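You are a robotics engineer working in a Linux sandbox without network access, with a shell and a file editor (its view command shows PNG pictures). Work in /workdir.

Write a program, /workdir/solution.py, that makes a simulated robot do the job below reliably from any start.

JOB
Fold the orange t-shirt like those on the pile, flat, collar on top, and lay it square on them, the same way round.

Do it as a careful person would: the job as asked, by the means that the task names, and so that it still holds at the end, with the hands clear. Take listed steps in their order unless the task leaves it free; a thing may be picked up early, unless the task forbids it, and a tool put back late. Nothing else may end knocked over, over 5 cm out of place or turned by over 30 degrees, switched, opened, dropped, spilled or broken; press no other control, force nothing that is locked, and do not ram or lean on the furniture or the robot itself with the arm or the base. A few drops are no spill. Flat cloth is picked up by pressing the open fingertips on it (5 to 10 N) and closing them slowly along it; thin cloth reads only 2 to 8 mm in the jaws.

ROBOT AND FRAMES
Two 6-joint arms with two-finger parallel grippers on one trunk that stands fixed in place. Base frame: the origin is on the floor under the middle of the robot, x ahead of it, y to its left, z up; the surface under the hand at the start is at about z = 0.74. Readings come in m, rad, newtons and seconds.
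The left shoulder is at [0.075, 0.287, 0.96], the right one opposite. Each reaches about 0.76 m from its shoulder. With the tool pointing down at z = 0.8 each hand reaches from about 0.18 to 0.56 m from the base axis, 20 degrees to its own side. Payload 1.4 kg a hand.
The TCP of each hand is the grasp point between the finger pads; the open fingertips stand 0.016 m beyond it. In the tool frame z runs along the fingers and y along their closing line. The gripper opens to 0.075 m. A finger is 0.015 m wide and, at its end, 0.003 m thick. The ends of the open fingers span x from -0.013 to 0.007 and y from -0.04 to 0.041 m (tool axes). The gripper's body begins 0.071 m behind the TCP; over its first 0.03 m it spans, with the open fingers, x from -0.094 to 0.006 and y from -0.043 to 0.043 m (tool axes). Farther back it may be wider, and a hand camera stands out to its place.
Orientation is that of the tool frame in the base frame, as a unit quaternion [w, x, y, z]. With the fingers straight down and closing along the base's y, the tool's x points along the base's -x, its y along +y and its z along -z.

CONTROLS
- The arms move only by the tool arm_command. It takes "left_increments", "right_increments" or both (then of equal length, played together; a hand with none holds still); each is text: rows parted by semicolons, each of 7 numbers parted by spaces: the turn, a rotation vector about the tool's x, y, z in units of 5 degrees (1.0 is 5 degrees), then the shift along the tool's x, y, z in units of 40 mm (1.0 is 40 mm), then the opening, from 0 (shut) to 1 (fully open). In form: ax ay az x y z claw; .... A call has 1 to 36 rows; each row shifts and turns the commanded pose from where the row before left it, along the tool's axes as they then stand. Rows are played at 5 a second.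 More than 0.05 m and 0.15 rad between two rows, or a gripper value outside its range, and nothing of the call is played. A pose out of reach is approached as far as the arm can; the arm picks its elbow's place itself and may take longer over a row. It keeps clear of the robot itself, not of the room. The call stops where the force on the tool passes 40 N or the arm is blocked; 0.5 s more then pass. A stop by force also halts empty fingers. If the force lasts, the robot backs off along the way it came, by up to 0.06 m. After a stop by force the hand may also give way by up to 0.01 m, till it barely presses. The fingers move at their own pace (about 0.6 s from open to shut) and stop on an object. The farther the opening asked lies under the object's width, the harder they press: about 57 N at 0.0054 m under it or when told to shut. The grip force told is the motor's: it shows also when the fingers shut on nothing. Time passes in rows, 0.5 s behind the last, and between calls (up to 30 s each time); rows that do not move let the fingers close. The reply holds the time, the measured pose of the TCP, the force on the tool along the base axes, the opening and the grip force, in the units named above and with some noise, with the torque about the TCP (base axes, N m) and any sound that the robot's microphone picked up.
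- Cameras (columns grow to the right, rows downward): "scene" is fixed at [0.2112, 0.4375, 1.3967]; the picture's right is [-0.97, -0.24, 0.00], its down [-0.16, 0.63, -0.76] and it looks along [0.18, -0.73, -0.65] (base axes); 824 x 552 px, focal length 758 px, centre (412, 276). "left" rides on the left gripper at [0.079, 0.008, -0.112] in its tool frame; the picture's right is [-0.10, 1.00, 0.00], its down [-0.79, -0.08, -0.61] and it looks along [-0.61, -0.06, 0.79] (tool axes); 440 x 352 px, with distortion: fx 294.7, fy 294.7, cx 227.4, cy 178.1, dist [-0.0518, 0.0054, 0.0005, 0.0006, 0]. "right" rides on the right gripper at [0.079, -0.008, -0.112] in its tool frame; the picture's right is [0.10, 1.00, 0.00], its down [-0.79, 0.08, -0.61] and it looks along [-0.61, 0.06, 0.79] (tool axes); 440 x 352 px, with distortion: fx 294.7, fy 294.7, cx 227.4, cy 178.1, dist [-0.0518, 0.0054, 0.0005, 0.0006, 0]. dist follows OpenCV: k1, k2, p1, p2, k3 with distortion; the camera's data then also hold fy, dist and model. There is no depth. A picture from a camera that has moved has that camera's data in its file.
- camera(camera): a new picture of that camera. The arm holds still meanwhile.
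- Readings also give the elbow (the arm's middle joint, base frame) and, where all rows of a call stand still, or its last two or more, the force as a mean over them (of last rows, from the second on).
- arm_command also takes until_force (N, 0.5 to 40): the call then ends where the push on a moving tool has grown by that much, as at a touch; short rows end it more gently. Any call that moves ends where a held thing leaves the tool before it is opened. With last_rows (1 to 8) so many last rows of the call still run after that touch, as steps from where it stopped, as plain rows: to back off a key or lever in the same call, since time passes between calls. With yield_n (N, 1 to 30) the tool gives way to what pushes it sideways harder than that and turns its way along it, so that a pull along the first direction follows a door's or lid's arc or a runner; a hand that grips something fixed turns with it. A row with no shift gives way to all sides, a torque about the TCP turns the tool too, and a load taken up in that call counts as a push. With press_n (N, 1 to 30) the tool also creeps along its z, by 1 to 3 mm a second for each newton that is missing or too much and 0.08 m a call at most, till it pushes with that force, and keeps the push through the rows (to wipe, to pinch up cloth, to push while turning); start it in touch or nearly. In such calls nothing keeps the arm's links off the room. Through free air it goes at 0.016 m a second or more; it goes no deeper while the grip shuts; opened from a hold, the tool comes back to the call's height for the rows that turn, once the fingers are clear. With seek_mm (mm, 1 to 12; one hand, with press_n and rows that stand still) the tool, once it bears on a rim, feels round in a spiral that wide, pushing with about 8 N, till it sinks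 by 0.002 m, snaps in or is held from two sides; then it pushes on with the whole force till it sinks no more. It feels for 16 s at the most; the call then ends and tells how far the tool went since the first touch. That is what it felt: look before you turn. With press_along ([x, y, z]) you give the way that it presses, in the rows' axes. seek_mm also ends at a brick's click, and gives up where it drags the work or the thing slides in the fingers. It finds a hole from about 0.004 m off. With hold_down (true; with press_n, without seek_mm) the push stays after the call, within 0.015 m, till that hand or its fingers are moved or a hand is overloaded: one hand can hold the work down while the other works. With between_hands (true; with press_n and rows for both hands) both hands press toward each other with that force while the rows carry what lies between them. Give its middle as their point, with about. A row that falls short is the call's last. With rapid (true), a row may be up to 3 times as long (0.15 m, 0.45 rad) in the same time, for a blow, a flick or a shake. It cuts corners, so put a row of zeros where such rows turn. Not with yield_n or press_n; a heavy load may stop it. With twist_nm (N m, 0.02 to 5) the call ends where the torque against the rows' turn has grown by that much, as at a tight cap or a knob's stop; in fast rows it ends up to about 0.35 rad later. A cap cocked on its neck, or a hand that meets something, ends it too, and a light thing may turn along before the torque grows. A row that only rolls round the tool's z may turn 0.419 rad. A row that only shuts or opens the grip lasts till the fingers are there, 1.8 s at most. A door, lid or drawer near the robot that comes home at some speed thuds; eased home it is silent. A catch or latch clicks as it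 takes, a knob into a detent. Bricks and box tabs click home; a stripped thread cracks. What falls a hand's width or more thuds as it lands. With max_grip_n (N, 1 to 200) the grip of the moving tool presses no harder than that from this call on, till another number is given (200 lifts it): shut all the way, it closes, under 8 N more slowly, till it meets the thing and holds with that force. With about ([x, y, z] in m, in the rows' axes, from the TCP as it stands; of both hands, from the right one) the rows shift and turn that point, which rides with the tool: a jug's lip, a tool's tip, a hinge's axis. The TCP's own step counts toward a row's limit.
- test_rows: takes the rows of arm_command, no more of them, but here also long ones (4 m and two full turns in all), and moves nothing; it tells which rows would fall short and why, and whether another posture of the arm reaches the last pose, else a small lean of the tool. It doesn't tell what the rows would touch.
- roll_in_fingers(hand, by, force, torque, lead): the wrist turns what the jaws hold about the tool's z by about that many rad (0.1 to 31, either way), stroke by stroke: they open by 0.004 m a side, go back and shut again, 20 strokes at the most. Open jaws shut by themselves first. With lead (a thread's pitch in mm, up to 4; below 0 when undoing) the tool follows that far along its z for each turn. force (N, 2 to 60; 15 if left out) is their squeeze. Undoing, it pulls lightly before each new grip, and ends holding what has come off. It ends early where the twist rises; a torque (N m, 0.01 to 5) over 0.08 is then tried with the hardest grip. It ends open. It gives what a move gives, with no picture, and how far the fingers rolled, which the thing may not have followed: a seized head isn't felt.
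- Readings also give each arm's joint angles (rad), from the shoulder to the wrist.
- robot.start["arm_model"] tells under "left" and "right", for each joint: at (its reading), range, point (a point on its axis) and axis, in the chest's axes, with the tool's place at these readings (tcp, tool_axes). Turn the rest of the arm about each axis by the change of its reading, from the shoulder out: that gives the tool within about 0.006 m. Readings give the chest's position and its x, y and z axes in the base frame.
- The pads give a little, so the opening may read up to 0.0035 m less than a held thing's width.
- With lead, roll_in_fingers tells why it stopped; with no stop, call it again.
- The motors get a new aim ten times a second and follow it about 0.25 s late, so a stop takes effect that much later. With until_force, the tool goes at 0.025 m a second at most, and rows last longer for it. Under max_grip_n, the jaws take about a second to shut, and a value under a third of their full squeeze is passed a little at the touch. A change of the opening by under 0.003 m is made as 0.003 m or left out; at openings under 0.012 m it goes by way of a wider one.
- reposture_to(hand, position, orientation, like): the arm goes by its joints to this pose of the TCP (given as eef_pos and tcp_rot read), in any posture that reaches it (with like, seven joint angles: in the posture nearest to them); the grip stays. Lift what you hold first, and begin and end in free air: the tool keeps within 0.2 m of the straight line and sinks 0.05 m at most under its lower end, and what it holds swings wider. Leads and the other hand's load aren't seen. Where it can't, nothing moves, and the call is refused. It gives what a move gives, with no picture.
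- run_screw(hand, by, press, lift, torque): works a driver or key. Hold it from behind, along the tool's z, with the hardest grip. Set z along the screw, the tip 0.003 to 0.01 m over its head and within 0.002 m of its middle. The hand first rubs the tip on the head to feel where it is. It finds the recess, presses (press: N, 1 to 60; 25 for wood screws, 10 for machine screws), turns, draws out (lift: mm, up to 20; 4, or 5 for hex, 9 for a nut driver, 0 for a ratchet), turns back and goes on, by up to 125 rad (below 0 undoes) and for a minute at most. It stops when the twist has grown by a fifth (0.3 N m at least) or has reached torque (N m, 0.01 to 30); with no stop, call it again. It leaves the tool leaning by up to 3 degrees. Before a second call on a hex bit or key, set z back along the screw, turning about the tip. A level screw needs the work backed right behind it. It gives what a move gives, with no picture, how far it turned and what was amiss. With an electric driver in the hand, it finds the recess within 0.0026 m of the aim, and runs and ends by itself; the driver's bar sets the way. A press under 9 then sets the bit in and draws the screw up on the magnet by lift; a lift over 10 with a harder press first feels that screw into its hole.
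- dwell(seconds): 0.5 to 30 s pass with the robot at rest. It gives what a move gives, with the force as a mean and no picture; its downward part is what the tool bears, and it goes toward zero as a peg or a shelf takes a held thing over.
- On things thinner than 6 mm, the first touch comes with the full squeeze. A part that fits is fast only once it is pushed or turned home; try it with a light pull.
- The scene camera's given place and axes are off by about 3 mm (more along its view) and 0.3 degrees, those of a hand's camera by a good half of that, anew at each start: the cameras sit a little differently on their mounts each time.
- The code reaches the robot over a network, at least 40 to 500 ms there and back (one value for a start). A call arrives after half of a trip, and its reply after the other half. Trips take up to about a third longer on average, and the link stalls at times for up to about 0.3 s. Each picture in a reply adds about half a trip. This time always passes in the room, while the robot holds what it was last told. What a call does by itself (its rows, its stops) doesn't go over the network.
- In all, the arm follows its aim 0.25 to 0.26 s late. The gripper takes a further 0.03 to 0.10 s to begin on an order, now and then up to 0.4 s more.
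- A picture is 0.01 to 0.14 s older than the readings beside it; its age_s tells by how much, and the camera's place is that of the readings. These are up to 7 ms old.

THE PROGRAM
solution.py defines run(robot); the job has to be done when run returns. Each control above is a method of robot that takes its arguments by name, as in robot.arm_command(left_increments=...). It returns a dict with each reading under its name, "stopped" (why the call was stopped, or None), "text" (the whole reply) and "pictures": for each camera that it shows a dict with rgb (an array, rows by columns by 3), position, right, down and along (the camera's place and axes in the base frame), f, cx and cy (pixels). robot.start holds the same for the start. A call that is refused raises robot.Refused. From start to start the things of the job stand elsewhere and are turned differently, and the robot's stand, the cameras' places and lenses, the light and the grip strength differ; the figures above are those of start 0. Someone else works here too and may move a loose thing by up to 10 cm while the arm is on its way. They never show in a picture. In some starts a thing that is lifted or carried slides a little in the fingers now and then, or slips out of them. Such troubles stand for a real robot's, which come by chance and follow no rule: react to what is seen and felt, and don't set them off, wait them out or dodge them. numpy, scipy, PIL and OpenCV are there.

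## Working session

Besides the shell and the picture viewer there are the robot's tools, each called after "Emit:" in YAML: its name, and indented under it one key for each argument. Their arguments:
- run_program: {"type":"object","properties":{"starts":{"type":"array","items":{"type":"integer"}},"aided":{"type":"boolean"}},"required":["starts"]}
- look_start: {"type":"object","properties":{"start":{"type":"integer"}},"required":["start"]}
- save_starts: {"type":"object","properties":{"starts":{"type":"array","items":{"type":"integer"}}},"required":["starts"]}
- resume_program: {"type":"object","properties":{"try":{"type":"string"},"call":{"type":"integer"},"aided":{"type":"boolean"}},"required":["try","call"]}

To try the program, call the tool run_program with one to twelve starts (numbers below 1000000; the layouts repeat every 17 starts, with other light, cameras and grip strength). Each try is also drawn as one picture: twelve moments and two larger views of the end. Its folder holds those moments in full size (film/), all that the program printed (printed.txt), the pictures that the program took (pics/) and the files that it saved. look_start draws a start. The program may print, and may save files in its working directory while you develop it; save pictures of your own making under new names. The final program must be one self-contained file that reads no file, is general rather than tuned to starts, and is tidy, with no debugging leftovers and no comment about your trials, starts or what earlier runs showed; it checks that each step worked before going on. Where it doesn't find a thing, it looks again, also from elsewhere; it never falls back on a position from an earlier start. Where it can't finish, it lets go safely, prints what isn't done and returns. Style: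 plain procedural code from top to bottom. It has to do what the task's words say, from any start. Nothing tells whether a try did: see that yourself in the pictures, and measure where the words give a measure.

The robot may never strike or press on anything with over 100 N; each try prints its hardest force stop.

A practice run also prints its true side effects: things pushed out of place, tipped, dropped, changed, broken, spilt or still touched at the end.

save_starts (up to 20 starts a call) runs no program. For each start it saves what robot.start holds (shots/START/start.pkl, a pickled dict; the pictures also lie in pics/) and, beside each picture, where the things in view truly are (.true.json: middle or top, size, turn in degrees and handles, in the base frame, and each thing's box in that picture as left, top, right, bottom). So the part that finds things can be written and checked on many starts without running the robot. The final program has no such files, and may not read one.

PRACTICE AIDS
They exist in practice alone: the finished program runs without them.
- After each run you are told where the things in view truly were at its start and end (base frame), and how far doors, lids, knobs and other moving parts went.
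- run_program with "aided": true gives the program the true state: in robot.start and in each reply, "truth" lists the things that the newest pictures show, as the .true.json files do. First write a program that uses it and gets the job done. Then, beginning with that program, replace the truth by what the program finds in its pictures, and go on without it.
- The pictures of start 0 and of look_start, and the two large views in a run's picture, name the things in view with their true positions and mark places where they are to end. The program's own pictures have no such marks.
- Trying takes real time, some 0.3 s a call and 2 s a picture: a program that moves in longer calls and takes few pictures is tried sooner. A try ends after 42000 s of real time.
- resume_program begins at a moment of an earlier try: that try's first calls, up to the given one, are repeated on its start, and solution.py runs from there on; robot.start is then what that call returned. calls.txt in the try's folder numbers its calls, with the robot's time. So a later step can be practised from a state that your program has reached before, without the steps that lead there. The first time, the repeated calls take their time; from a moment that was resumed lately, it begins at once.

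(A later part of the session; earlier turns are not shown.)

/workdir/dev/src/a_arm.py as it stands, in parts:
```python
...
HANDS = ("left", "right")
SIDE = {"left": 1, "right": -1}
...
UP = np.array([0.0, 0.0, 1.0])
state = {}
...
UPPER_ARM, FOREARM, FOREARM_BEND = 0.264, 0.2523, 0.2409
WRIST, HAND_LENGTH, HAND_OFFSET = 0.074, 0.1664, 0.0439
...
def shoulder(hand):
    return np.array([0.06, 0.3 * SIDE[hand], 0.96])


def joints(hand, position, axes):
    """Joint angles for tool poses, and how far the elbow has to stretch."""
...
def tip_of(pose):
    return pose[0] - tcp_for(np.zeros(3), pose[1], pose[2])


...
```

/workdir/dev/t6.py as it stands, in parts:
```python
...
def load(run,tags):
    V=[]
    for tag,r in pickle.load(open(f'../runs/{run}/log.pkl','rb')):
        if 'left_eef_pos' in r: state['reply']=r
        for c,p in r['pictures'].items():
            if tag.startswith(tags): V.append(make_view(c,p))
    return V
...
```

```bash
cd /workdir/dev; cat > t8.py <<'EOF'
import pickle,re,collections
exec(open('src/a_arm.py').read())
np.set_printoptions(precision=4, suppress=True, linewidth=160)
state['offsets']={h:np.zeros(6) for h in HANDS}
D=pickle.load(open('../runs/009_start15/probes.pkl','rb'))
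def parse(t,h):
    m=re.search(h+r' hand would fall short: row ([\d, ]+) \(row (\d+): ([^;]*); short by ([\d.]+) m and ([\d.]+)',t)
    return ([int(k) for k in m[1].split(',')],m[3],float(m[4]),float(m[5])) if m else ([],'',0,0)
if __name__=='__main__':
  print(collections.Counter((k,parse(t,h)[1]) for k,P,t in D for h in P)); print([t for k,P,t in D if 'REFUS' in t][:2])
  for k,P,t in D:
    if k in('reach','pitch','roll','yaw'):
        r,why,a,b=parse(t,'left')
        if r: q,L=joints('left',*P['left'][r[0]-1][:2]); q0,L0=joints('left',*P['left'][max(r[0]-2,0)][:2]); print(k,r[:3],why,a,b,q,round(L0,4),round(L,4))
        else: print(k,'ok',joints('left',*P['left'][-1][:2]))
EOF
python3 t8.py
```

```text
Counter({('arms', ''): 122, ('arms', 'the arm would meet the other arm'): 97, ('stand', "the arm would meet the robot's body"): 81, ('reach', 'the arm is stretched'): 9, ('reach', "the arm can't take that pose from this posture"): 7, ('pitch', 'joint 4 at its end (1 is at the shoulder)'): 6, ('stand', ''): 5, ('stand', 'joint 4 at its end (1 is at the shoulder)'): 4, ('roll', 'joint 6 at its end (1 is at the shoulder)'): 2, ('yaw', 'joint 4 at its end (1 is at the shoulder)'): 2, ('arms', "the arm can't take that pose from this posture"): 1})
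[]
reach [19, 20, 21] the arm can't take that pose from this posture 0.005 0.0 [0.     1.4719 0.2448 1.4249 0.     0.    ] 0.5174 0.5203
reach [19, 20, 21] the arm can't take that pose from this posture 0.004 0.0 [0.     1.468  0.2448 1.3764 0.     0.    ] 0.5169 0.5199
reach [19, 20, 21] the arm can't take that pose from this posture 0.004 0.0 [0.     1.4653 0.2448 1.3267 0.     0.    ] 0.5163 0.5193
reach [19, 20, 21] the arm can't take that pose from this posture 0.003 0.0 [0.     1.464  0.2448 1.2757 0.     0.    ] 0.5156 0.5186
reach [20, 21, 22] the arm can't take that pose from this posture 0.004 0.0 [0.     1.4645 0.2448 1.2228 0.     0.    ] 0.5178 0.5208
reach [20, 21, 22] the arm can't take that pose from this posture 0.004 0.0 [0.     1.4657 0.2448 1.1693 0.     0.    ] 0.517 0.52
reach [20, 21, 22] the arm can't take that pose from this posture 0.004 0.0 [0.     1.4681 0.2448 1.1145 0.     0.    ] 0.5161 0.5191
reach [21, 22, 23] the arm is stretched 0.005 0.0 [0.     1.4725 0.2448 1.0578 0.     0.    ] 0.5183 0.5213
reach [21, 22, 23] the arm is stretched 0.004 0.0 [0.     1.4775 0.2448 1.0003 0.     0.    ] 0.5175 0.5205
reach [21, 22, 23] the arm is stretched 0.004 0.0 [0.     1.4839 0.2448 0.9416 0.     0.    ] 0.5169 0.5199
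reach [21, 22, 23] the arm is stretched 0.003 0.0 [0.     1.4915 0.2448 0.8817 0.     0.    ] 0.5164 0.5194
reach [22, 23, 24] the arm is stretched 0.005 0.0 [0.     1.5008 0.2448 0.82   0.     0.    ] 0.5191 0.5221
reach [21, 22, 23] the arm is stretched 0.003 0.0 [0.     1.5105 0.2448 0.758  0.     0.    ] 0.5161 0.5191
reach [21, 22, 23] the arm is stretched 0.003 0.0 [0.     1.5218 0.2448 0.6943 0.     0.    ] 0.5164 0.5194
reach [21, 22, 23] the arm is stretched 0.003 0.0 [0.     1.5342 0.2448 0.6295 0.     0.    ] 0.5171 0.5201
reach [21, 22, 23] the arm is stretched 0.005 0.0 [0.     1.5477 0.2448 0.5637 0.     0.    ] 0.5182 0.5212
pitch [25, 26, 27] joint 4 at its end (1 is at the shoulder) 0.006 0.0 [0.     0.0687 1.515  1.5579 0.     0.    ] 0.4112 0.4151
pitch [24, 25, 26] joint 4 at its end (1 is at the shoulder) 0.003 0.0 [0.     0.1424 1.4533 1.5459 0.     0.    ] 0.4207 0.4244
pitch [24, 25, 26] joint 4 at its end (1 is at the shoulder) 0.007 0.0 [0.     0.2228 1.3572 1.5616 0.     0.    ] 0.4344 0.438
pitch [23, 24, 25] joint 4 at its end (1 is at the shoulder) 0.007 0.0 [0.     0.3016 1.2768 1.5632 0.     0.    ] 0.4452 0.4486
pitch [21, 22, 23] joint 4 at its end (1 is at the shoulder) 0.004 0.0 [0.     0.3791 1.2123 1.5502 0.     0.    ] 0.4534 0.4566
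pitch [20, 21, 22] joint 4 at its end (1 is at the shoulder) 0.007 0.0 [0.     0.4665 1.1066 1.5684 0.     0.    ] 0.4656 0.4687
roll [29, 30, 31] joint 6 at its end (1 is at the shoulder) 0.003 0.052 [-0.1101  0.2861  2.0342  0.8213  0.      2.1239] 0.323 0.3224
yaw [7, 8, 9] joint 4 at its end (1 is at the shoulder) 0.004 0.052 [ 0.377   0.9054  1.3064  1.6207 -1.0148  0.772 ] 0.4435 0.4448
roll [29, 30, 31] joint 6 at its end (1 is at the shoulder) 0.003 0.052 [ 0.1101  0.2861  2.0342  0.8213  0.     -2.1239] 0.323 0.3224
yaw [7, 8, 9] joint 4 at its end (1 is at the shoulder) 0.003 0.052 [-0.377   0.9054  1.3064  1.6207  1.0148 -0.772 ] 0.4435 0.4448
```

```bash
cd /workdir/dev; cat > t9.py <<'EOF'
from t8 import *
from scipy.optimize import least_squares, minimize
# stand: boundary poses
B=[];F=[]
for k,P,t in D:
    if k!='stand': continue
    (h,p),=P.items(); r,why,a,b=parse(t,h)
    if 'body' not in why: 
        if not r: F.append((h,p[-1]))
        continue
    if r[0]<=2: B.append((h,p[r[0]-1],None,a,b)); continue
    B.append((h,p[r[0]-1],p[r[0]-2],a,b))
def cube(c,hs,h):
    M=np.array([[-0.1*SIDE[h],1,0],[-0.79,-0.08*SIDE[h],-0.61],[-0.61,-0.06*SIDE[h],0.79]])
    return np.array([0.079,0.008*SIDE[h],-0.112])+(np.array([[a,b,d] for a in(-1,1) for b in(-1,1) for d in(-1,1)])*hs+[0,0,c])@M
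def depth(P,R,pts):
    W=P+pts@R.T; return np.minimum(0.162-W[:,0],0.851-W[:,2])
body=np.array([[x,y,z] for x in (-0.094,0.01) for y in (-0.06,0.06) for z in (-0.071,-0.1)])
for h,bad,good,a,b in B:
    d1=depth(*bad[:2],cube(-0.014,0.015,h)).max(); d2=depth(*bad[:2],body).max(); d3=depth(*bad[:2],np.array([[0.007,s*(bad[2]/2+0.003),0.016] for s in(-1,1)]+[[0.007,s*(bad[2]/2+0.025),-0.06] for s in(-1,1)])).max()
    W=bad[0]+bad[1]@np.array([-0.044,0,-0.166]); d4=min(0.162-W[0],0.851-W[2])+0.04
    print('first' if good is None else '     ',h[0],a,b,np.round(np.array([d1,d2,d3,d4])*1000),'tip',tip_of(bad).round(3),'z',bad[1][:,2].round(2),'x',bad[1][:,0].round(2),bad[2])
EOF
python3 t9.py
```

```text
      r 0.006 0.0 [ 17. -54. -94. -29.] tip [ 0.32  -0.085  0.745] z [ 0.64 -0.41 -0.65] x [-0.68  0.08 -0.73] 0.0
      l 0.004 0.0 [-14.   1.  -5. -56.] tip [0.19  0.011 0.76 ] z [ 0.11 -0.08 -0.99] x [-0.98  0.16 -0.13] 0.0
      r 0.006 0.0 [-52. -23. -16. -97.] tip [0.23  0.044 0.8  ] z [ 0.29 -0.03 -0.96] x [-0.62 -0.77 -0.16] 0.042
      l 0.005 0.0 [-25.   8.  -7. -26.] tip [ 0.215 -0.002  0.745] z [ 0.09 -0.53 -0.84] x [-0.72 -0.62  0.31] 0.042
      r 0.005 0.0 [-19.  -1.   1. -56.] tip [ 0.18  -0.017  0.76 ] z [ 0.09  0.08 -0.99] x [-0.99 -0.05 -0.09] 0.042
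      l 0.007 0.0 [-42.   3. -14. -60.] tip [0.185 0.191 0.76 ] z [-0.26 -0.69 -0.68] x [-0.7  -0.34  0.62] 0.0
      r 0.007 0.0 [-27.   4.  -3. -51.] tip [ 0.205 -0.034  0.76 ] z [ 0.    0.01 -1.  ] x [-0.7   0.71  0.  ] 0.042
      l 0.007 0.0 [-69. -26. -18. -91.] tip [0.215 0.192 0.8  ] z [ 0.14  0.17 -0.97] x [-0.72  0.69  0.01] 0.042
      r 0.008 0.0 [-60. -16.  -4. -68.] tip [ 0.19  -0.123  0.76 ] z [-0.38  0.3  -0.88] x [-0.26  0.87  0.41] 0.042
      l 0.006 0.0 [-58. -51.  -7. -96.] tip [0.19  0.014 0.8  ] z [-0.03  0.25 -0.97] x [-0.85 -0.52 -0.11] 0.042
      r 0.004 0.0 [-20.   6. -19. -51.] tip [ 0.215 -0.248  0.76 ] z [ 0.15 -0.11 -0.98] x [-0.78 -0.62 -0.05] 0.0
      l 0.006 0.0 [ -9.   7.  -0. -40.] tip [0.19  0.064 0.745] z [ 0.07  0.08 -0.99] x [-0.96  0.27 -0.05] 0.042
      r 0.004 0.0 [ -9. -10.   1. -66.] tip [ 0.18  -0.06   0.745] z [-0.29  0.32 -0.9 ] x [-0.85 -0.53  0.09] 0.042
      l 0.005 0.0 [  0. -39. -53. -91.] tip [0.225 0.249 0.745] z [-0.18 -0.51 -0.84] x [-0.86  0.49 -0.11] 0.0
      r 0.006 0.0 [ -7.   6.  -7. -40.] tip [ 0.21  -0.021  0.745] z [ 0.   -0.08 -1.  ] x [-0.66  0.75 -0.06] 0.042
      l 0.004 0.0 [ -7.   2. -15. -36.] tip [0.195 0.035 0.745] z [-0.03 -0.11 -0.99] x [-0.9   0.44 -0.02] 0.0
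      r 0.006 0.0 [-38. -43. -27. -95.] tip [ 0.205 -0.092  0.8  ] z [-0.04  0.3  -0.95] x [-0.55 -0.8  -0.23] 0.0
      l 0.007 0.0 [ -8.   7.  -7. -38.] tip [0.22  0.02  0.745] z [ 0.15 -0.12 -0.98] x [-0.68 -0.73 -0.02] 0.042
      r 0.007 0.0 [-44.  -6.   3. -75.] tip [ 0.18  -0.19   0.745] z [-0.38  0.15 -0.92] x [-0.71  0.59  0.39] 0.042
      l 0.006 0.0 [-66. -36. -36. -92.] tip [0.21  0.241 0.8  ] z [ 0.02 -0.   -1.  ] x [-1.   -0.01 -0.02] 0.0
      r 0.003 0.0 [-23.  20. -24.  -7.] tip [ 0.24  -0.022  0.76 ] z [ 0.4  -0.47 -0.79] x [-0.53 -0.82  0.22] 0.0
      l 0.007 0.0 [  -1.  -77. -101.  -72.] tip [ 0.305 -0.012  0.76 ] z [ 0.38 -0.05 -0.93] x [-0.91  0.17 -0.38] 0.0
      r 0.005 0.0 [ -4.  -7.   1. -32.] tip [ 0.175 -0.068  0.745] z [-0.1   0.38 -0.92] x [-0.98 -0.22  0.02] 0.042
first l 0.004 0.0 [-29. -48. -89.   5.] tip [0.34  0.182 0.745] z [ 0.82  0.21 -0.53] x [-0.16  0.98  0.14] 0.042
      r 0.005 0.0 [-30.   4.  -2. -51.] tip [ 0.19  -0.048  0.76 ] z [-0.01 -0.03 -1.  ] x [-0.92 -0.38  0.03] 0.042
      l 0.005 0.0 [ -36.  -38.  -26. -100.] tip [0.195 0.103 0.8  ] z [-0.47 -0.69 -0.54] x [-0.51  0.72 -0.47] 0.0
      r 0.006 0.0 [-52.   1. -23. -56.] tip [ 0.195 -0.236  0.76 ] z [-0.19 -0.21 -0.96] x [-0.7  -0.66  0.28] 0.0
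      r 0.007 0.0 [-31. -17.  -5. -60.] tip [ 0.19  -0.028  0.76 ] z [-0.24 -0.17 -0.95] x [-0.68  0.74  0.04] 0.042
      l 0.003 0.0 [ -9.   4. -12. -37.] tip [0.195 0.156 0.745] z [ 0.03 -0.02 -1.  ] x [-0.93 -0.36 -0.02] 0.0
      r 0.004 0.0 [-28.   3. -10. -51.] tip [ 0.19  -0.185  0.76 ] z [-0.02 -0.01 -1.  ] x [-0.92  0.39  0.01] 0.0
      l 0.004 0.0 [ 12. -72. -92. -76.] tip [ 0.3   -0.044  0.76 ] z [ 0.33 -0.73 -0.6 ] x [-0.91 -0.06 -0.42] 0.042
      r 0.007 0.0 [ -5.   8.  -0. -38.] tip [ 0.18  -0.065  0.745] z [ 0.07  0.07 -1.  ] x [-0.99  0.12 -0.06] 0.0
      l 0.004 0.0 [-28.   0. -13. -52.] tip [0.22  0.239 0.76 ] z [-0.02 -0.01 -1.  ] x [-0.39  0.92 -0.  ] 0.042
      r 0.007 0.0 [ 14. -64. -99.  -4.] tip [0.33  0.001 0.76 ] z [ 0.82 -0.22 -0.53] x [-0.57 -0.37 -0.73] 0.0
      l 0.007 0.0 [ -3. -68. -97. -65.] tip [0.305 0.025 0.76 ] z [ 0.4   0.38 -0.83] x [-0.87  0.44 -0.22] 0.0
      r 0.004 0.0 [-20.   2. -28. -51.] tip [ 0.205 -0.249  0.745] z [-0.14  0.01 -0.99] x [-0.53  0.84  0.09] 0.0
      l 0.008 0.0 [-68. -17.  -6. -87.] tip [0.19  0.192 0.76 ] z [-0.49 -0.5  -0.71] x [-0.23 -0.71  0.66] 0.042
      r 0.004 0.0 [   7.  -93. -107.  -87.] tip [ 0.3   -0.1    0.745] z [ 0.27  0.27 -0.92] x [-0.96  0.09 -0.26] 0.0
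      l 0.003 0.0 [-11.   0. -14. -39.] tip [0.22  0.194 0.745] z [-0.03  0.05 -1.  ] x [-0.4  -0.92 -0.03] 0.042
      r 0.003 0.0 [ -4.   3.  -8. -42.] tip [ 0.215 -0.118  0.745] z [ 0.16 -0.06 -0.99] x [-0.83 -0.55 -0.1 ] 0.042
      l 0.007 0.0 [-31. -42.  -1. -66.] tip [0.18  0.056 0.8  ] z [-0.19 -0.62 -0.76] x [-0.92  0.37 -0.08] 0.042
      r 0.005 0.0 [-39.   1.   3. -46.] tip [ 0.175 -0.043  0.76 ] z [-0.13  0.03 -0.99] x [-0.96  0.25  0.13] 0.042
      l 0.005 0.0 [  -7.  -84. -100.  -78.] tip [0.295 0.025 0.76 ] z [ 0.3   0.26 -0.92] x [-0.95  0.12 -0.28] 0.0
      r 0.008 0.0 [ -2. -62. -90. -78.] tip [0.3   0.046 0.8  ] z [ 0.46 -0.41 -0.78] x [-0.87 -0.03 -0.5 ] 0.0
      l 0.005 0.0 [  7. -32. -80. -63.] tip [0.315 0.032 0.8  ] z [ 0.74 -0.16 -0.66] x [-0.47  0.58 -0.66] 0.0
      r 0.007 0.0 [ -2. -43. -78. -50.] tip [ 0.29  -0.038  0.745] z [ 0.38 -0.22 -0.9 ] x [-0.77 -0.61 -0.18] 0.0
      l 0.005 0.0 [-42. -22. -13. -95.] tip [0.185 0.11  0.8  ] z [ 0.21 -0.17 -0.96] x [-0.98 -0.06 -0.2 ] 0.0
      r 0.004 0.0 [-82. -42.  -3. -78.] tip [0.175 0.007 0.8  ] z [-0.37  0.21 -0.9 ] x [-0.92 -0.23  0.32] 0.0
      l 0.005 0.0 [-27. -17. -21. -91.] tip [0.19  0.177 0.76 ] z [-0.45 -0.68 -0.57] x [-0.52  0.72 -0.45] 0.0
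      r 0.004 0.0 [-104.  -35.  -14. -102.] tip [ 0.185 -0.249  0.8  ] z [-0.49  0.25 -0.84] x [-0.74  0.39  0.55] 0.0
      l 0.006 0.0 [-40. -29. -20. -99.] tip [0.225 0.191 0.8  ] z [ 0.2   0.2  -0.96] x [-0.46 -0.85 -0.27] 0.042
      r 0.006 0.0 [-58.   2. -33. -24.] tip [ 0.225 -0.244  0.76 ] z [ 0.04 -0.42 -0.91] x [-0.21 -0.89  0.41] 0.0
      l 0.007 0.0 [-69. -36. -22. -90.] tip [0.21  0.043 0.8  ] z [-0.01 -0.02 -1.  ] x [-0.56 -0.83  0.02] 0.042
      r 0.008 0.0 [-13.  10.  -3. -36.] tip [ 0.18  -0.025  0.745] z [-0.01 -0.02 -1.  ] x [-0.96  0.27  0.01] 0.0
      l 0.005 0.0 [-38.   4. -19. -40.] tip [0.205 0.058 0.76 ] z [ 0.01  0.26 -0.96] x [-0.79  0.59  0.16] 0.0
      r 0.007 0.0 [-68. -21. -14. -85.] tip [ 0.195 -0.154  0.8  ] z [ 0.07  0.33 -0.94] x [-0.9   0.42  0.08] 0.042
      r 0.003 0.0 [ -6. -69. -97. -89.] tip [ 0.32  -0.126  0.8  ] z [ 0.59 -0.   -0.81] x [-0.79  0.22 -0.57] 0.042
      l 0.003 0.0 [   8.  -69. -106.  -69.] tip [0.335 0.018 0.8  ] z [ 0.73  0.01 -0.68] x [-0.65 -0.25 -0.71] 0.0
      r 0.005 0.0 [-27.   4. -14. -39.] tip [ 0.19  -0.197  0.745] z [-0.08 -0.36 -0.93] x [-0.88 -0.41  0.23] 0.0
      l 0.008 0.0 [-66. -41. -23. -94.] tip [0.21 0.2  0.8 ] z [-0.06 -0.04 -1.  ] x [-0.09  1.   -0.03] 0.042
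      r 0.007 0.0 [ 14. -58. -89. -40.] tip [ 0.32  -0.099  0.76 ] z [ 0.59 -0.53 -0.61] x [-0.72  0.   -0.69] 0.042
      r 0.005 0.0 [-66.  -5. -30. -55.] tip [0.195 0.018 0.76 ] z [-0.34  0.61 -0.72] x [-0.02 -0.77 -0.64] 0.0
      l 0.007 0.0 [ 13. -39. -57. -87.] tip [0.23  0.055 0.745] z [-0.13 -0.65 -0.75] x [-0.86  0.45 -0.24] 0.0
      r 0.004 0.0 [-70. -36. -25. -90.] tip [0.21  0.035 0.8  ] z [-0.    0.04 -1.  ] x [-0.61  0.79  0.03] 0.0
      l 0.008 0.0 [-55. -52. -26. -82.] tip [0.195 0.145 0.8  ] z [-0.31 -0.18 -0.93] x [-0.39  0.92 -0.05] 0.0
      l 0.004 0.0 [-48. -36. -26. -98.] tip [0.22  0.133 0.8  ] z [ 0.05 -0.2  -0.98] x [-0.36  0.91 -0.2 ] 0.042
      r 0.003 0.0 [ -4. -46. -86.   9.] tip [ 0.335 -0.161  0.745] z [ 0.86 -0.13 -0.5 ] x [-0.33 -0.88 -0.34] 0.042
      l 0.005 0.0 [-59. -32. -19. -96.] tip [0.2  0.19 0.8 ] z [ 0.12  0.02 -0.99] x [-0.9   0.43 -0.1 ] 0.042
      r 0.005 0.0 [-66.   1. -44. -23.] tip [ 0.23  -0.217  0.745] z [ 0.   -0.38 -0.93] x [ 0.1  -0.92  0.37] 0.0
      l 0.006 0.0 [-19.  -7. -27. -51.] tip [0.205 0.164 0.76 ] z [-0.14  0.2  -0.97] x [-0.49 -0.87 -0.1 ] 0.0
      r 0.006 0.0 [ -8.  23. -27. -15.] tip [ 0.265 -0.031  0.8  ] z [ 0.78 -0.28 -0.56] x [-0.36 -0.93 -0.05] 0.0
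      l 0.006 0.0 [-35.  18. -18.  -7.] tip [0.22  0.209 0.76 ] z [ 0.2   0.69 -0.69] x [-0.64  0.63  0.45] 0.0
      r 0.005 0.0 [-45.   3. -11. -24.] tip [ 0.225 -0.147  0.745] z [ 0.06 -0.43 -0.9 ] x [-0.32 -0.86  0.39] 0.042
      l 0.003 0.0 [-71. -35. -36. -90.] tip [0.22 0.05 0.8 ] z [-0.03  0.03 -1.  ] x [0.05 1.   0.03] 0.0
      r 0.007 0.0 [-33. -40. -25. -96.] tip [ 0.21  -0.139  0.8  ] z [ 0.02  0.33 -0.94] x [-0.52 -0.81 -0.29] 0.0
      l 0.007 0.0 [-37.  -8.   0. -48.] tip [0.18  0.211 0.76 ] z [-0.16 -0.08 -0.98] x [-0.91  0.39  0.11] 0.042
      l 0.003 0.0 [-35.   2. -10. -48.] tip [0.21  0.175 0.76 ] z [-0.05 -0.06 -1.  ] x [-0.63 -0.77  0.08] 0.042
      r 0.005 0.0 [-54.   0. -30. -56.] tip [ 0.2  -0.15  0.76] z [-0.24  0.72 -0.65] x [-0.35  0.56  0.75] 0.0
      l 0.005 0.0 [-45. -19.  -9. -66.] tip [0.195 0.113 0.76 ] z [-0.35 -0.29 -0.89] x [-0.25  0.95 -0.21] 0.042
      r 0.005 0.0 [-21.   2.  -7. -54.] tip [ 0.19  -0.024  0.76 ] z [ 0.05  0.05 -1.  ] x [-0.96 -0.28 -0.07] 0.0
      r 0.007 0.0 [ -8.   9. -24. -40.] tip [0.24  0.027 0.76 ] z [ 0.39 -0.13 -0.91] x [-0.48 -0.87 -0.08] 0.0
```

```bash
cd /workdir/dev; cat > t10.py <<'EOF'
from t8 import *
from scipy.optimize import least_squares
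def stack(L): return tuple(np.array(k) for k in zip(*L))
S={h:[] for h in HANDS}; A=[]
for k,P,t in D:
    if k=='stand':
        (h,p),=P.items(); r,why,a,b=parse(t,h)
        if 'body' in why:
            if r[0]>2: S[h].append((*p[r[0]-1],min(a-0.002,0.005),1))
        elif not r: S[h].append((*p[-1],0,0))
    if k=='arms':
        rr=[(parse(t,h)) for h in HANDS]; rr=[r for r in rr if r[0]]
        if not rr: A.append((*P['left'][-1],*P['right'][-1],0,0)); continue
        r=min(rr,key=lambda r:r[0][0])
        if 'other arm' in r[1] and r[0][0]>2: i=r[0][0]-1; A.append((*P['left'][i],*P['right'][i],0.004,1))
S={h:stack(S[h]) for h in S}; A=stack(A); print(len(A[0]),A[-1].sum())
# x,y,z,r,(y follows the gap)
H0=np.array([[0.003,0.0,0.012,0.008],[-0.005,0.015,-0.055,0.016],[-0.05,0.01,-0.06,0.015],[-0.01,0.04,-0.08,0.02],[-0.075,0.04,-0.08,0.02],[-0.044,0,-0.115,0.04],[-0.044,0,-0.166,0.045],[0.088,0,-0.123,0.024],[0.035,0,-0.125,0.01]])
FOL=np.array([1,1,1,0,0,0,0,0,0]); SYM=np.array([1,1,1,1,1,0,0,0,0])
ARM0=np.array([0.05,0.045,0.04,0.04,0.055,0.045, 0.04,0.05,0.05,0.0])
def spheres(h,P,R,g,H,arm):
    pts=[];rad=[]
    for (x,y,z,r),f,s in zip(H,FOL,SYM):
        for sg in ((-1,1) if s else (0,)):
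            L=np.stack([x+0*g,sg*(y+f*g/2),z+0*g],-1); pts.append(P+np.einsum('nij,nj->ni',R,L)); rad.append(r)
    q=joints(h,P,R)[0]; out=np.c_[np.cos(q[:,0]),np.sin(q[:,0]),0*g]; up=np.pi/2-q[:,1]; fo=up-q[:,2]; d=lambda a: np.cos(a)[:,None]*out+np.sin(a)[:,None]*UP
    s0=shoulder(h)+0.02*out; el=s0+UPPER_ARM*d(up); w4=el+FOREARM*d(fo+FOREARM_BEND); w5=w4+WRIST*d(fo-q[:,3])
    for p,r in ((w4,arm[0]),(w5+arm[6]*d(fo-q[:,3]+np.pi/2),arm[1]),(el*0.25+w4*0.75,arm[2]),(el*0.5+w4*0.5,arm[3]),(el*0.75+w4*0.25,arm[7]),(el,arm[4]),(el*0.75+s0*0.25,arm[5]),(el*0.5+s0*0.5,arm[5])): pts.append(p); rad.append(r)
    return np.stack(pts,1),np.array(rad)
def unpack(x): return H0+x[:36].reshape(9,4)*np.c_[np.ones(9),SYM,np.ones((9,2))],ARM0+x[36:46],x[46:48]+[0.162,0.851]
def clear(x):
    H,arm,st=unpack(x); o=[]
    for h in HANDS:
        P,R,g,pen,hit=S[h]; W,r=spheres(h,P,R,g,H,arm); a,b=W[...,0]-st[0],W[...,2]-st[1]
        dist=np.where((a>0)&(b>0),np.hypot(a,b),np.maximum(a,b))-r; c=dist.min(1)+pen*0.8; o.append(np.where(hit==1,c,np.minimum(c,0)))
    W,r=spheres('left',*A[:3],H,arm); V,_=spheres('right',*A[3:6],H,arm)
    c=(np.linalg.norm(W[:,:,None]-V[:,None],axis=-1)-r[:,None]-r).min((1,2))+A[6]; o.append(np.where(A[7]==1,c,np.minimum(c,0)))
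    return np.concatenate(o[:2]),o[2]
best=None; rng=np.random.default_rng(0)
for k in range(10):
    f=lambda x: np.r_[clear(x)[0]/0.002,clear(x)[1]/0.005,x/0.012]
    s=least_squares(f,rng.normal(0,0.006*(k>0),48),loss='soft_l1',x_scale=0.01,max_nfev=60)
    if best is None or s.cost<best.cost: best=s
    print(round(s.cost,1),end=' ')
H,arm,st=unpack(best.x); print(); print(H.round(3),arm.round(3),st); a,b=clear(best.x); print(np.sort(a*1000).round(0)); print(np.sort(b*1000).round(0))
EOF
python3 t10.py
```

```text
109 97
124.9 122.2 100.7 115.1 106.1 96.2 120.0 106.1 100.4 128.4 
[[ 0.006 -0.036  0.003  0.011]
 [ 0.004  0.031 -0.034  0.008]
 [-0.053 -0.001 -0.053  0.008]
 [-0.002  0.053 -0.055  0.015]
 [-0.079  0.054 -0.079  0.013]
 [-0.049  0.    -0.112  0.015]
 [-0.047  0.    -0.175  0.036]
 [ 0.093  0.    -0.126  0.011]
 [ 0.027  0.    -0.119  0.009]] [ 0.025  0.036  0.046  0.039  0.069  0.045  0.062  0.042  0.05  -0.   ] [0.1576 0.8617]
[-7. -5. -5. -4. -3. -3. -2. -2. -2. -2. -2. -2. -2. -2. -2. -2. -2. -1. -1. -1. -1. -1. -1. -1. -1. -1. -1. -1. -1. -1. -0. -0. -0. -0. -0. -0. -0. -0. -0.
 -0. -0. -0.  0.  0.  0.  0.  0.  0.  0.  0.  0.  0.  0.  1.  1.  1.  1.  1.  1.  1.  1.  1.  1.  1.  1.  1.  1.  1.  1.  2.  2.  2.  2.  2.  2.  2.  2.  3.
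  3.  4.  4.  5.  5.  7. 35.]
[-14. -14. -11. -11.  -9.  -9.  -8.  -8.  -7.  -6.  -6.  -6.  -6.  -5.  -5.  -5.  -5.  -4.  -4.  -4.  -4.  -4.  -4.  -3.  -3.  -3.  -3.  -3.  -3.  -3.  -2.
  -2.  -2.  -2.  -2.  -1.  -1.  -1.  -1.  -1.  -1.  -0.  -0.  -0.  -0.  -0.  -0.   0.   0.   0.   0.   0.   0.   0.   0.   0.   0.   0.   0.   0.   0.   0.
   0.   1.   1.   1.   1.   1.   1.   1.   1.   1.   1.   1.   1.   2.   2.   2.   2.   2.   2.   2.   2.   2.   3.   3.   3.   3.   4.   4.   4.   4.   4.
   4.   4.   4.   4.   5.   5.   6.   6.   7.   7.   8.   8.   8.  13.  14.  14.]
```

```bash
cd /workdir/dev; python3 - <<'EOF'
s=open('t10.py').read()
s=s.replace("H0=np.array([[0.003,0.0,0.012,0.008],[-0.005,0.015,-0.055,0.016],[-0.05,0.01,-0.06,0.015],[-0.01,0.04,-0.08,0.02],[-0.075,0.04,-0.08,0.02],[-0.044,0,-0.115,0.04],[-0.044,0,-0.166,0.045],[0.088,0,-0.123,0.024],[0.035,0,-0.125,0.01]])",
"H0=np.array([[0.003,0.001,0.01,0.009],[0.002,0.015,-0.04,0.01],[-0.06,0.02,-0.06,0.012],[-0.002,0.053,-0.06,0.014],[-0.079,0.054,-0.079,0.013],[-0.044,0,-0.115,0.03],[-0.047,0,-0.175,0.036],[0.09,0,-0.123,0.018],[0.03,0,-0.12,0.01]])")
s=s.replace("x/0.012]","x/np.r_[[0.002]*4,[0.008]*32,[0.012]*10,0.003,0.004]]").replace("range(10)","range(14)").replace("ARM0=np.array([0.05,0.045,0.04,0.04,0.055,0.045, 0.04,0.05,0.05,0.0])","ARM0=np.array([0.035,0.04,0.045,0.04,0.065,0.045, 0.06,0.042,0.05,0.0])")
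s+="\nP=[np.concatenate([S[h][k] for h in HANDS]) for k in range(5)]\nfor i in np.argsort(-np.abs(a))[:4]: print(a[i].round(3),tip_of((P[0][i],P[1][i],P[2][i])),P[1][i].T.round(2).tolist(),P[2][i],P[4][i])"
open('t10.py','w').write(s)
EOF
python3 t10.py
```

```text
109 97
114.4 113.1 119.8 107.4 114.7 116.0 115.2 103.4 105.6 113.8 120.4 112.5 115.0 114.1 
[[ 0.003 -0.028  0.011  0.01 ]
 [-0.002  0.018 -0.016  0.012]
 [-0.062  0.023 -0.057  0.007]
 [-0.004  0.051 -0.053  0.014]
 [-0.085  0.051 -0.068  0.012]
 [-0.052  0.    -0.109  0.02 ]
 [-0.046  0.    -0.17   0.035]
 [ 0.089  0.    -0.125  0.01 ]
 [ 0.028  0.    -0.115  0.014]] [ 0.024  0.035  0.046  0.041  0.07   0.045  0.063  0.041  0.05  -0.   ] [0.161  0.8626]
[-6. -5. -3. -3. -3. -3. -3. -3. -2. -2. -2. -2. -2. -2. -2. -2. -2. -2. -1. -1. -1. -1. -1. -1. -1. -1. -1. -1. -1. -0. -0. -0. -0. -0. -0. -0. -0. -0. -0.
  0.  0.  0.  0.  0.  0.  0.  0.  0.  0.  0.  0.  1.  1.  1.  1.  1.  1.  1.  1.  1.  1.  1.  1.  1.  1.  1.  1.  1.  1.  1.  1.  2.  2.  2.  2.  3.  3.  3.
  3.  4.  4.  4.  6.  6. 36.]
[-13. -13. -11.  -9.  -9.  -8.  -7.  -7.  -6.  -6.  -6.  -6.  -6.  -5.  -5.  -5.  -4.  -4.  -4.  -4.  -4.  -4.  -4.  -4.  -3.  -3.  -3.  -3.  -2.  -2.  -2.
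  -2.  -2.  -2.  -1.  -1.  -1.  -1.  -1.  -1.  -1.  -1.  -1.  -1.  -1.  -0.  -0.  -0.  -0.   0.   0.   0.   0.   0.   0.   0.   0.   0.   0.   0.   0.   0.
   0.   1.   1.   1.   1.   1.   1.   1.   1.   1.   1.   1.   1.   1.   2.   2.   2.   2.   2.   2.   2.   3.   3.   3.   3.   3.   3.   4.   4.   4.   4.
   4.   4.   5.   5.   5.   5.   5.   5.   6.   7.   8.   9.   9.  12.  15.  18.]
0.036 [0.21   0.2415 0.8   ] [[-1.0, -0.01, -0.02], [-0.01, 1.0, -0.0], [0.02, -0.0, -1.0]] 0.0 1
-0.006 [0.175 0.224 0.745] [[-0.87, -0.12, 0.48], [-0.42, 0.69, -0.59], [-0.26, -0.71, -0.65]] 0.042 0
0.006 [0.195  0.1031 0.8   ] [[-0.51, 0.72, -0.47], [0.71, 0.06, -0.7], [-0.47, -0.69, -0.54]] 0.0 1
0.006 [ 0.205  -0.0923  0.8   ] [[-0.55, -0.8, -0.23], [-0.84, 0.51, 0.19], [-0.04, 0.3, -0.95]] 0.0 1
```

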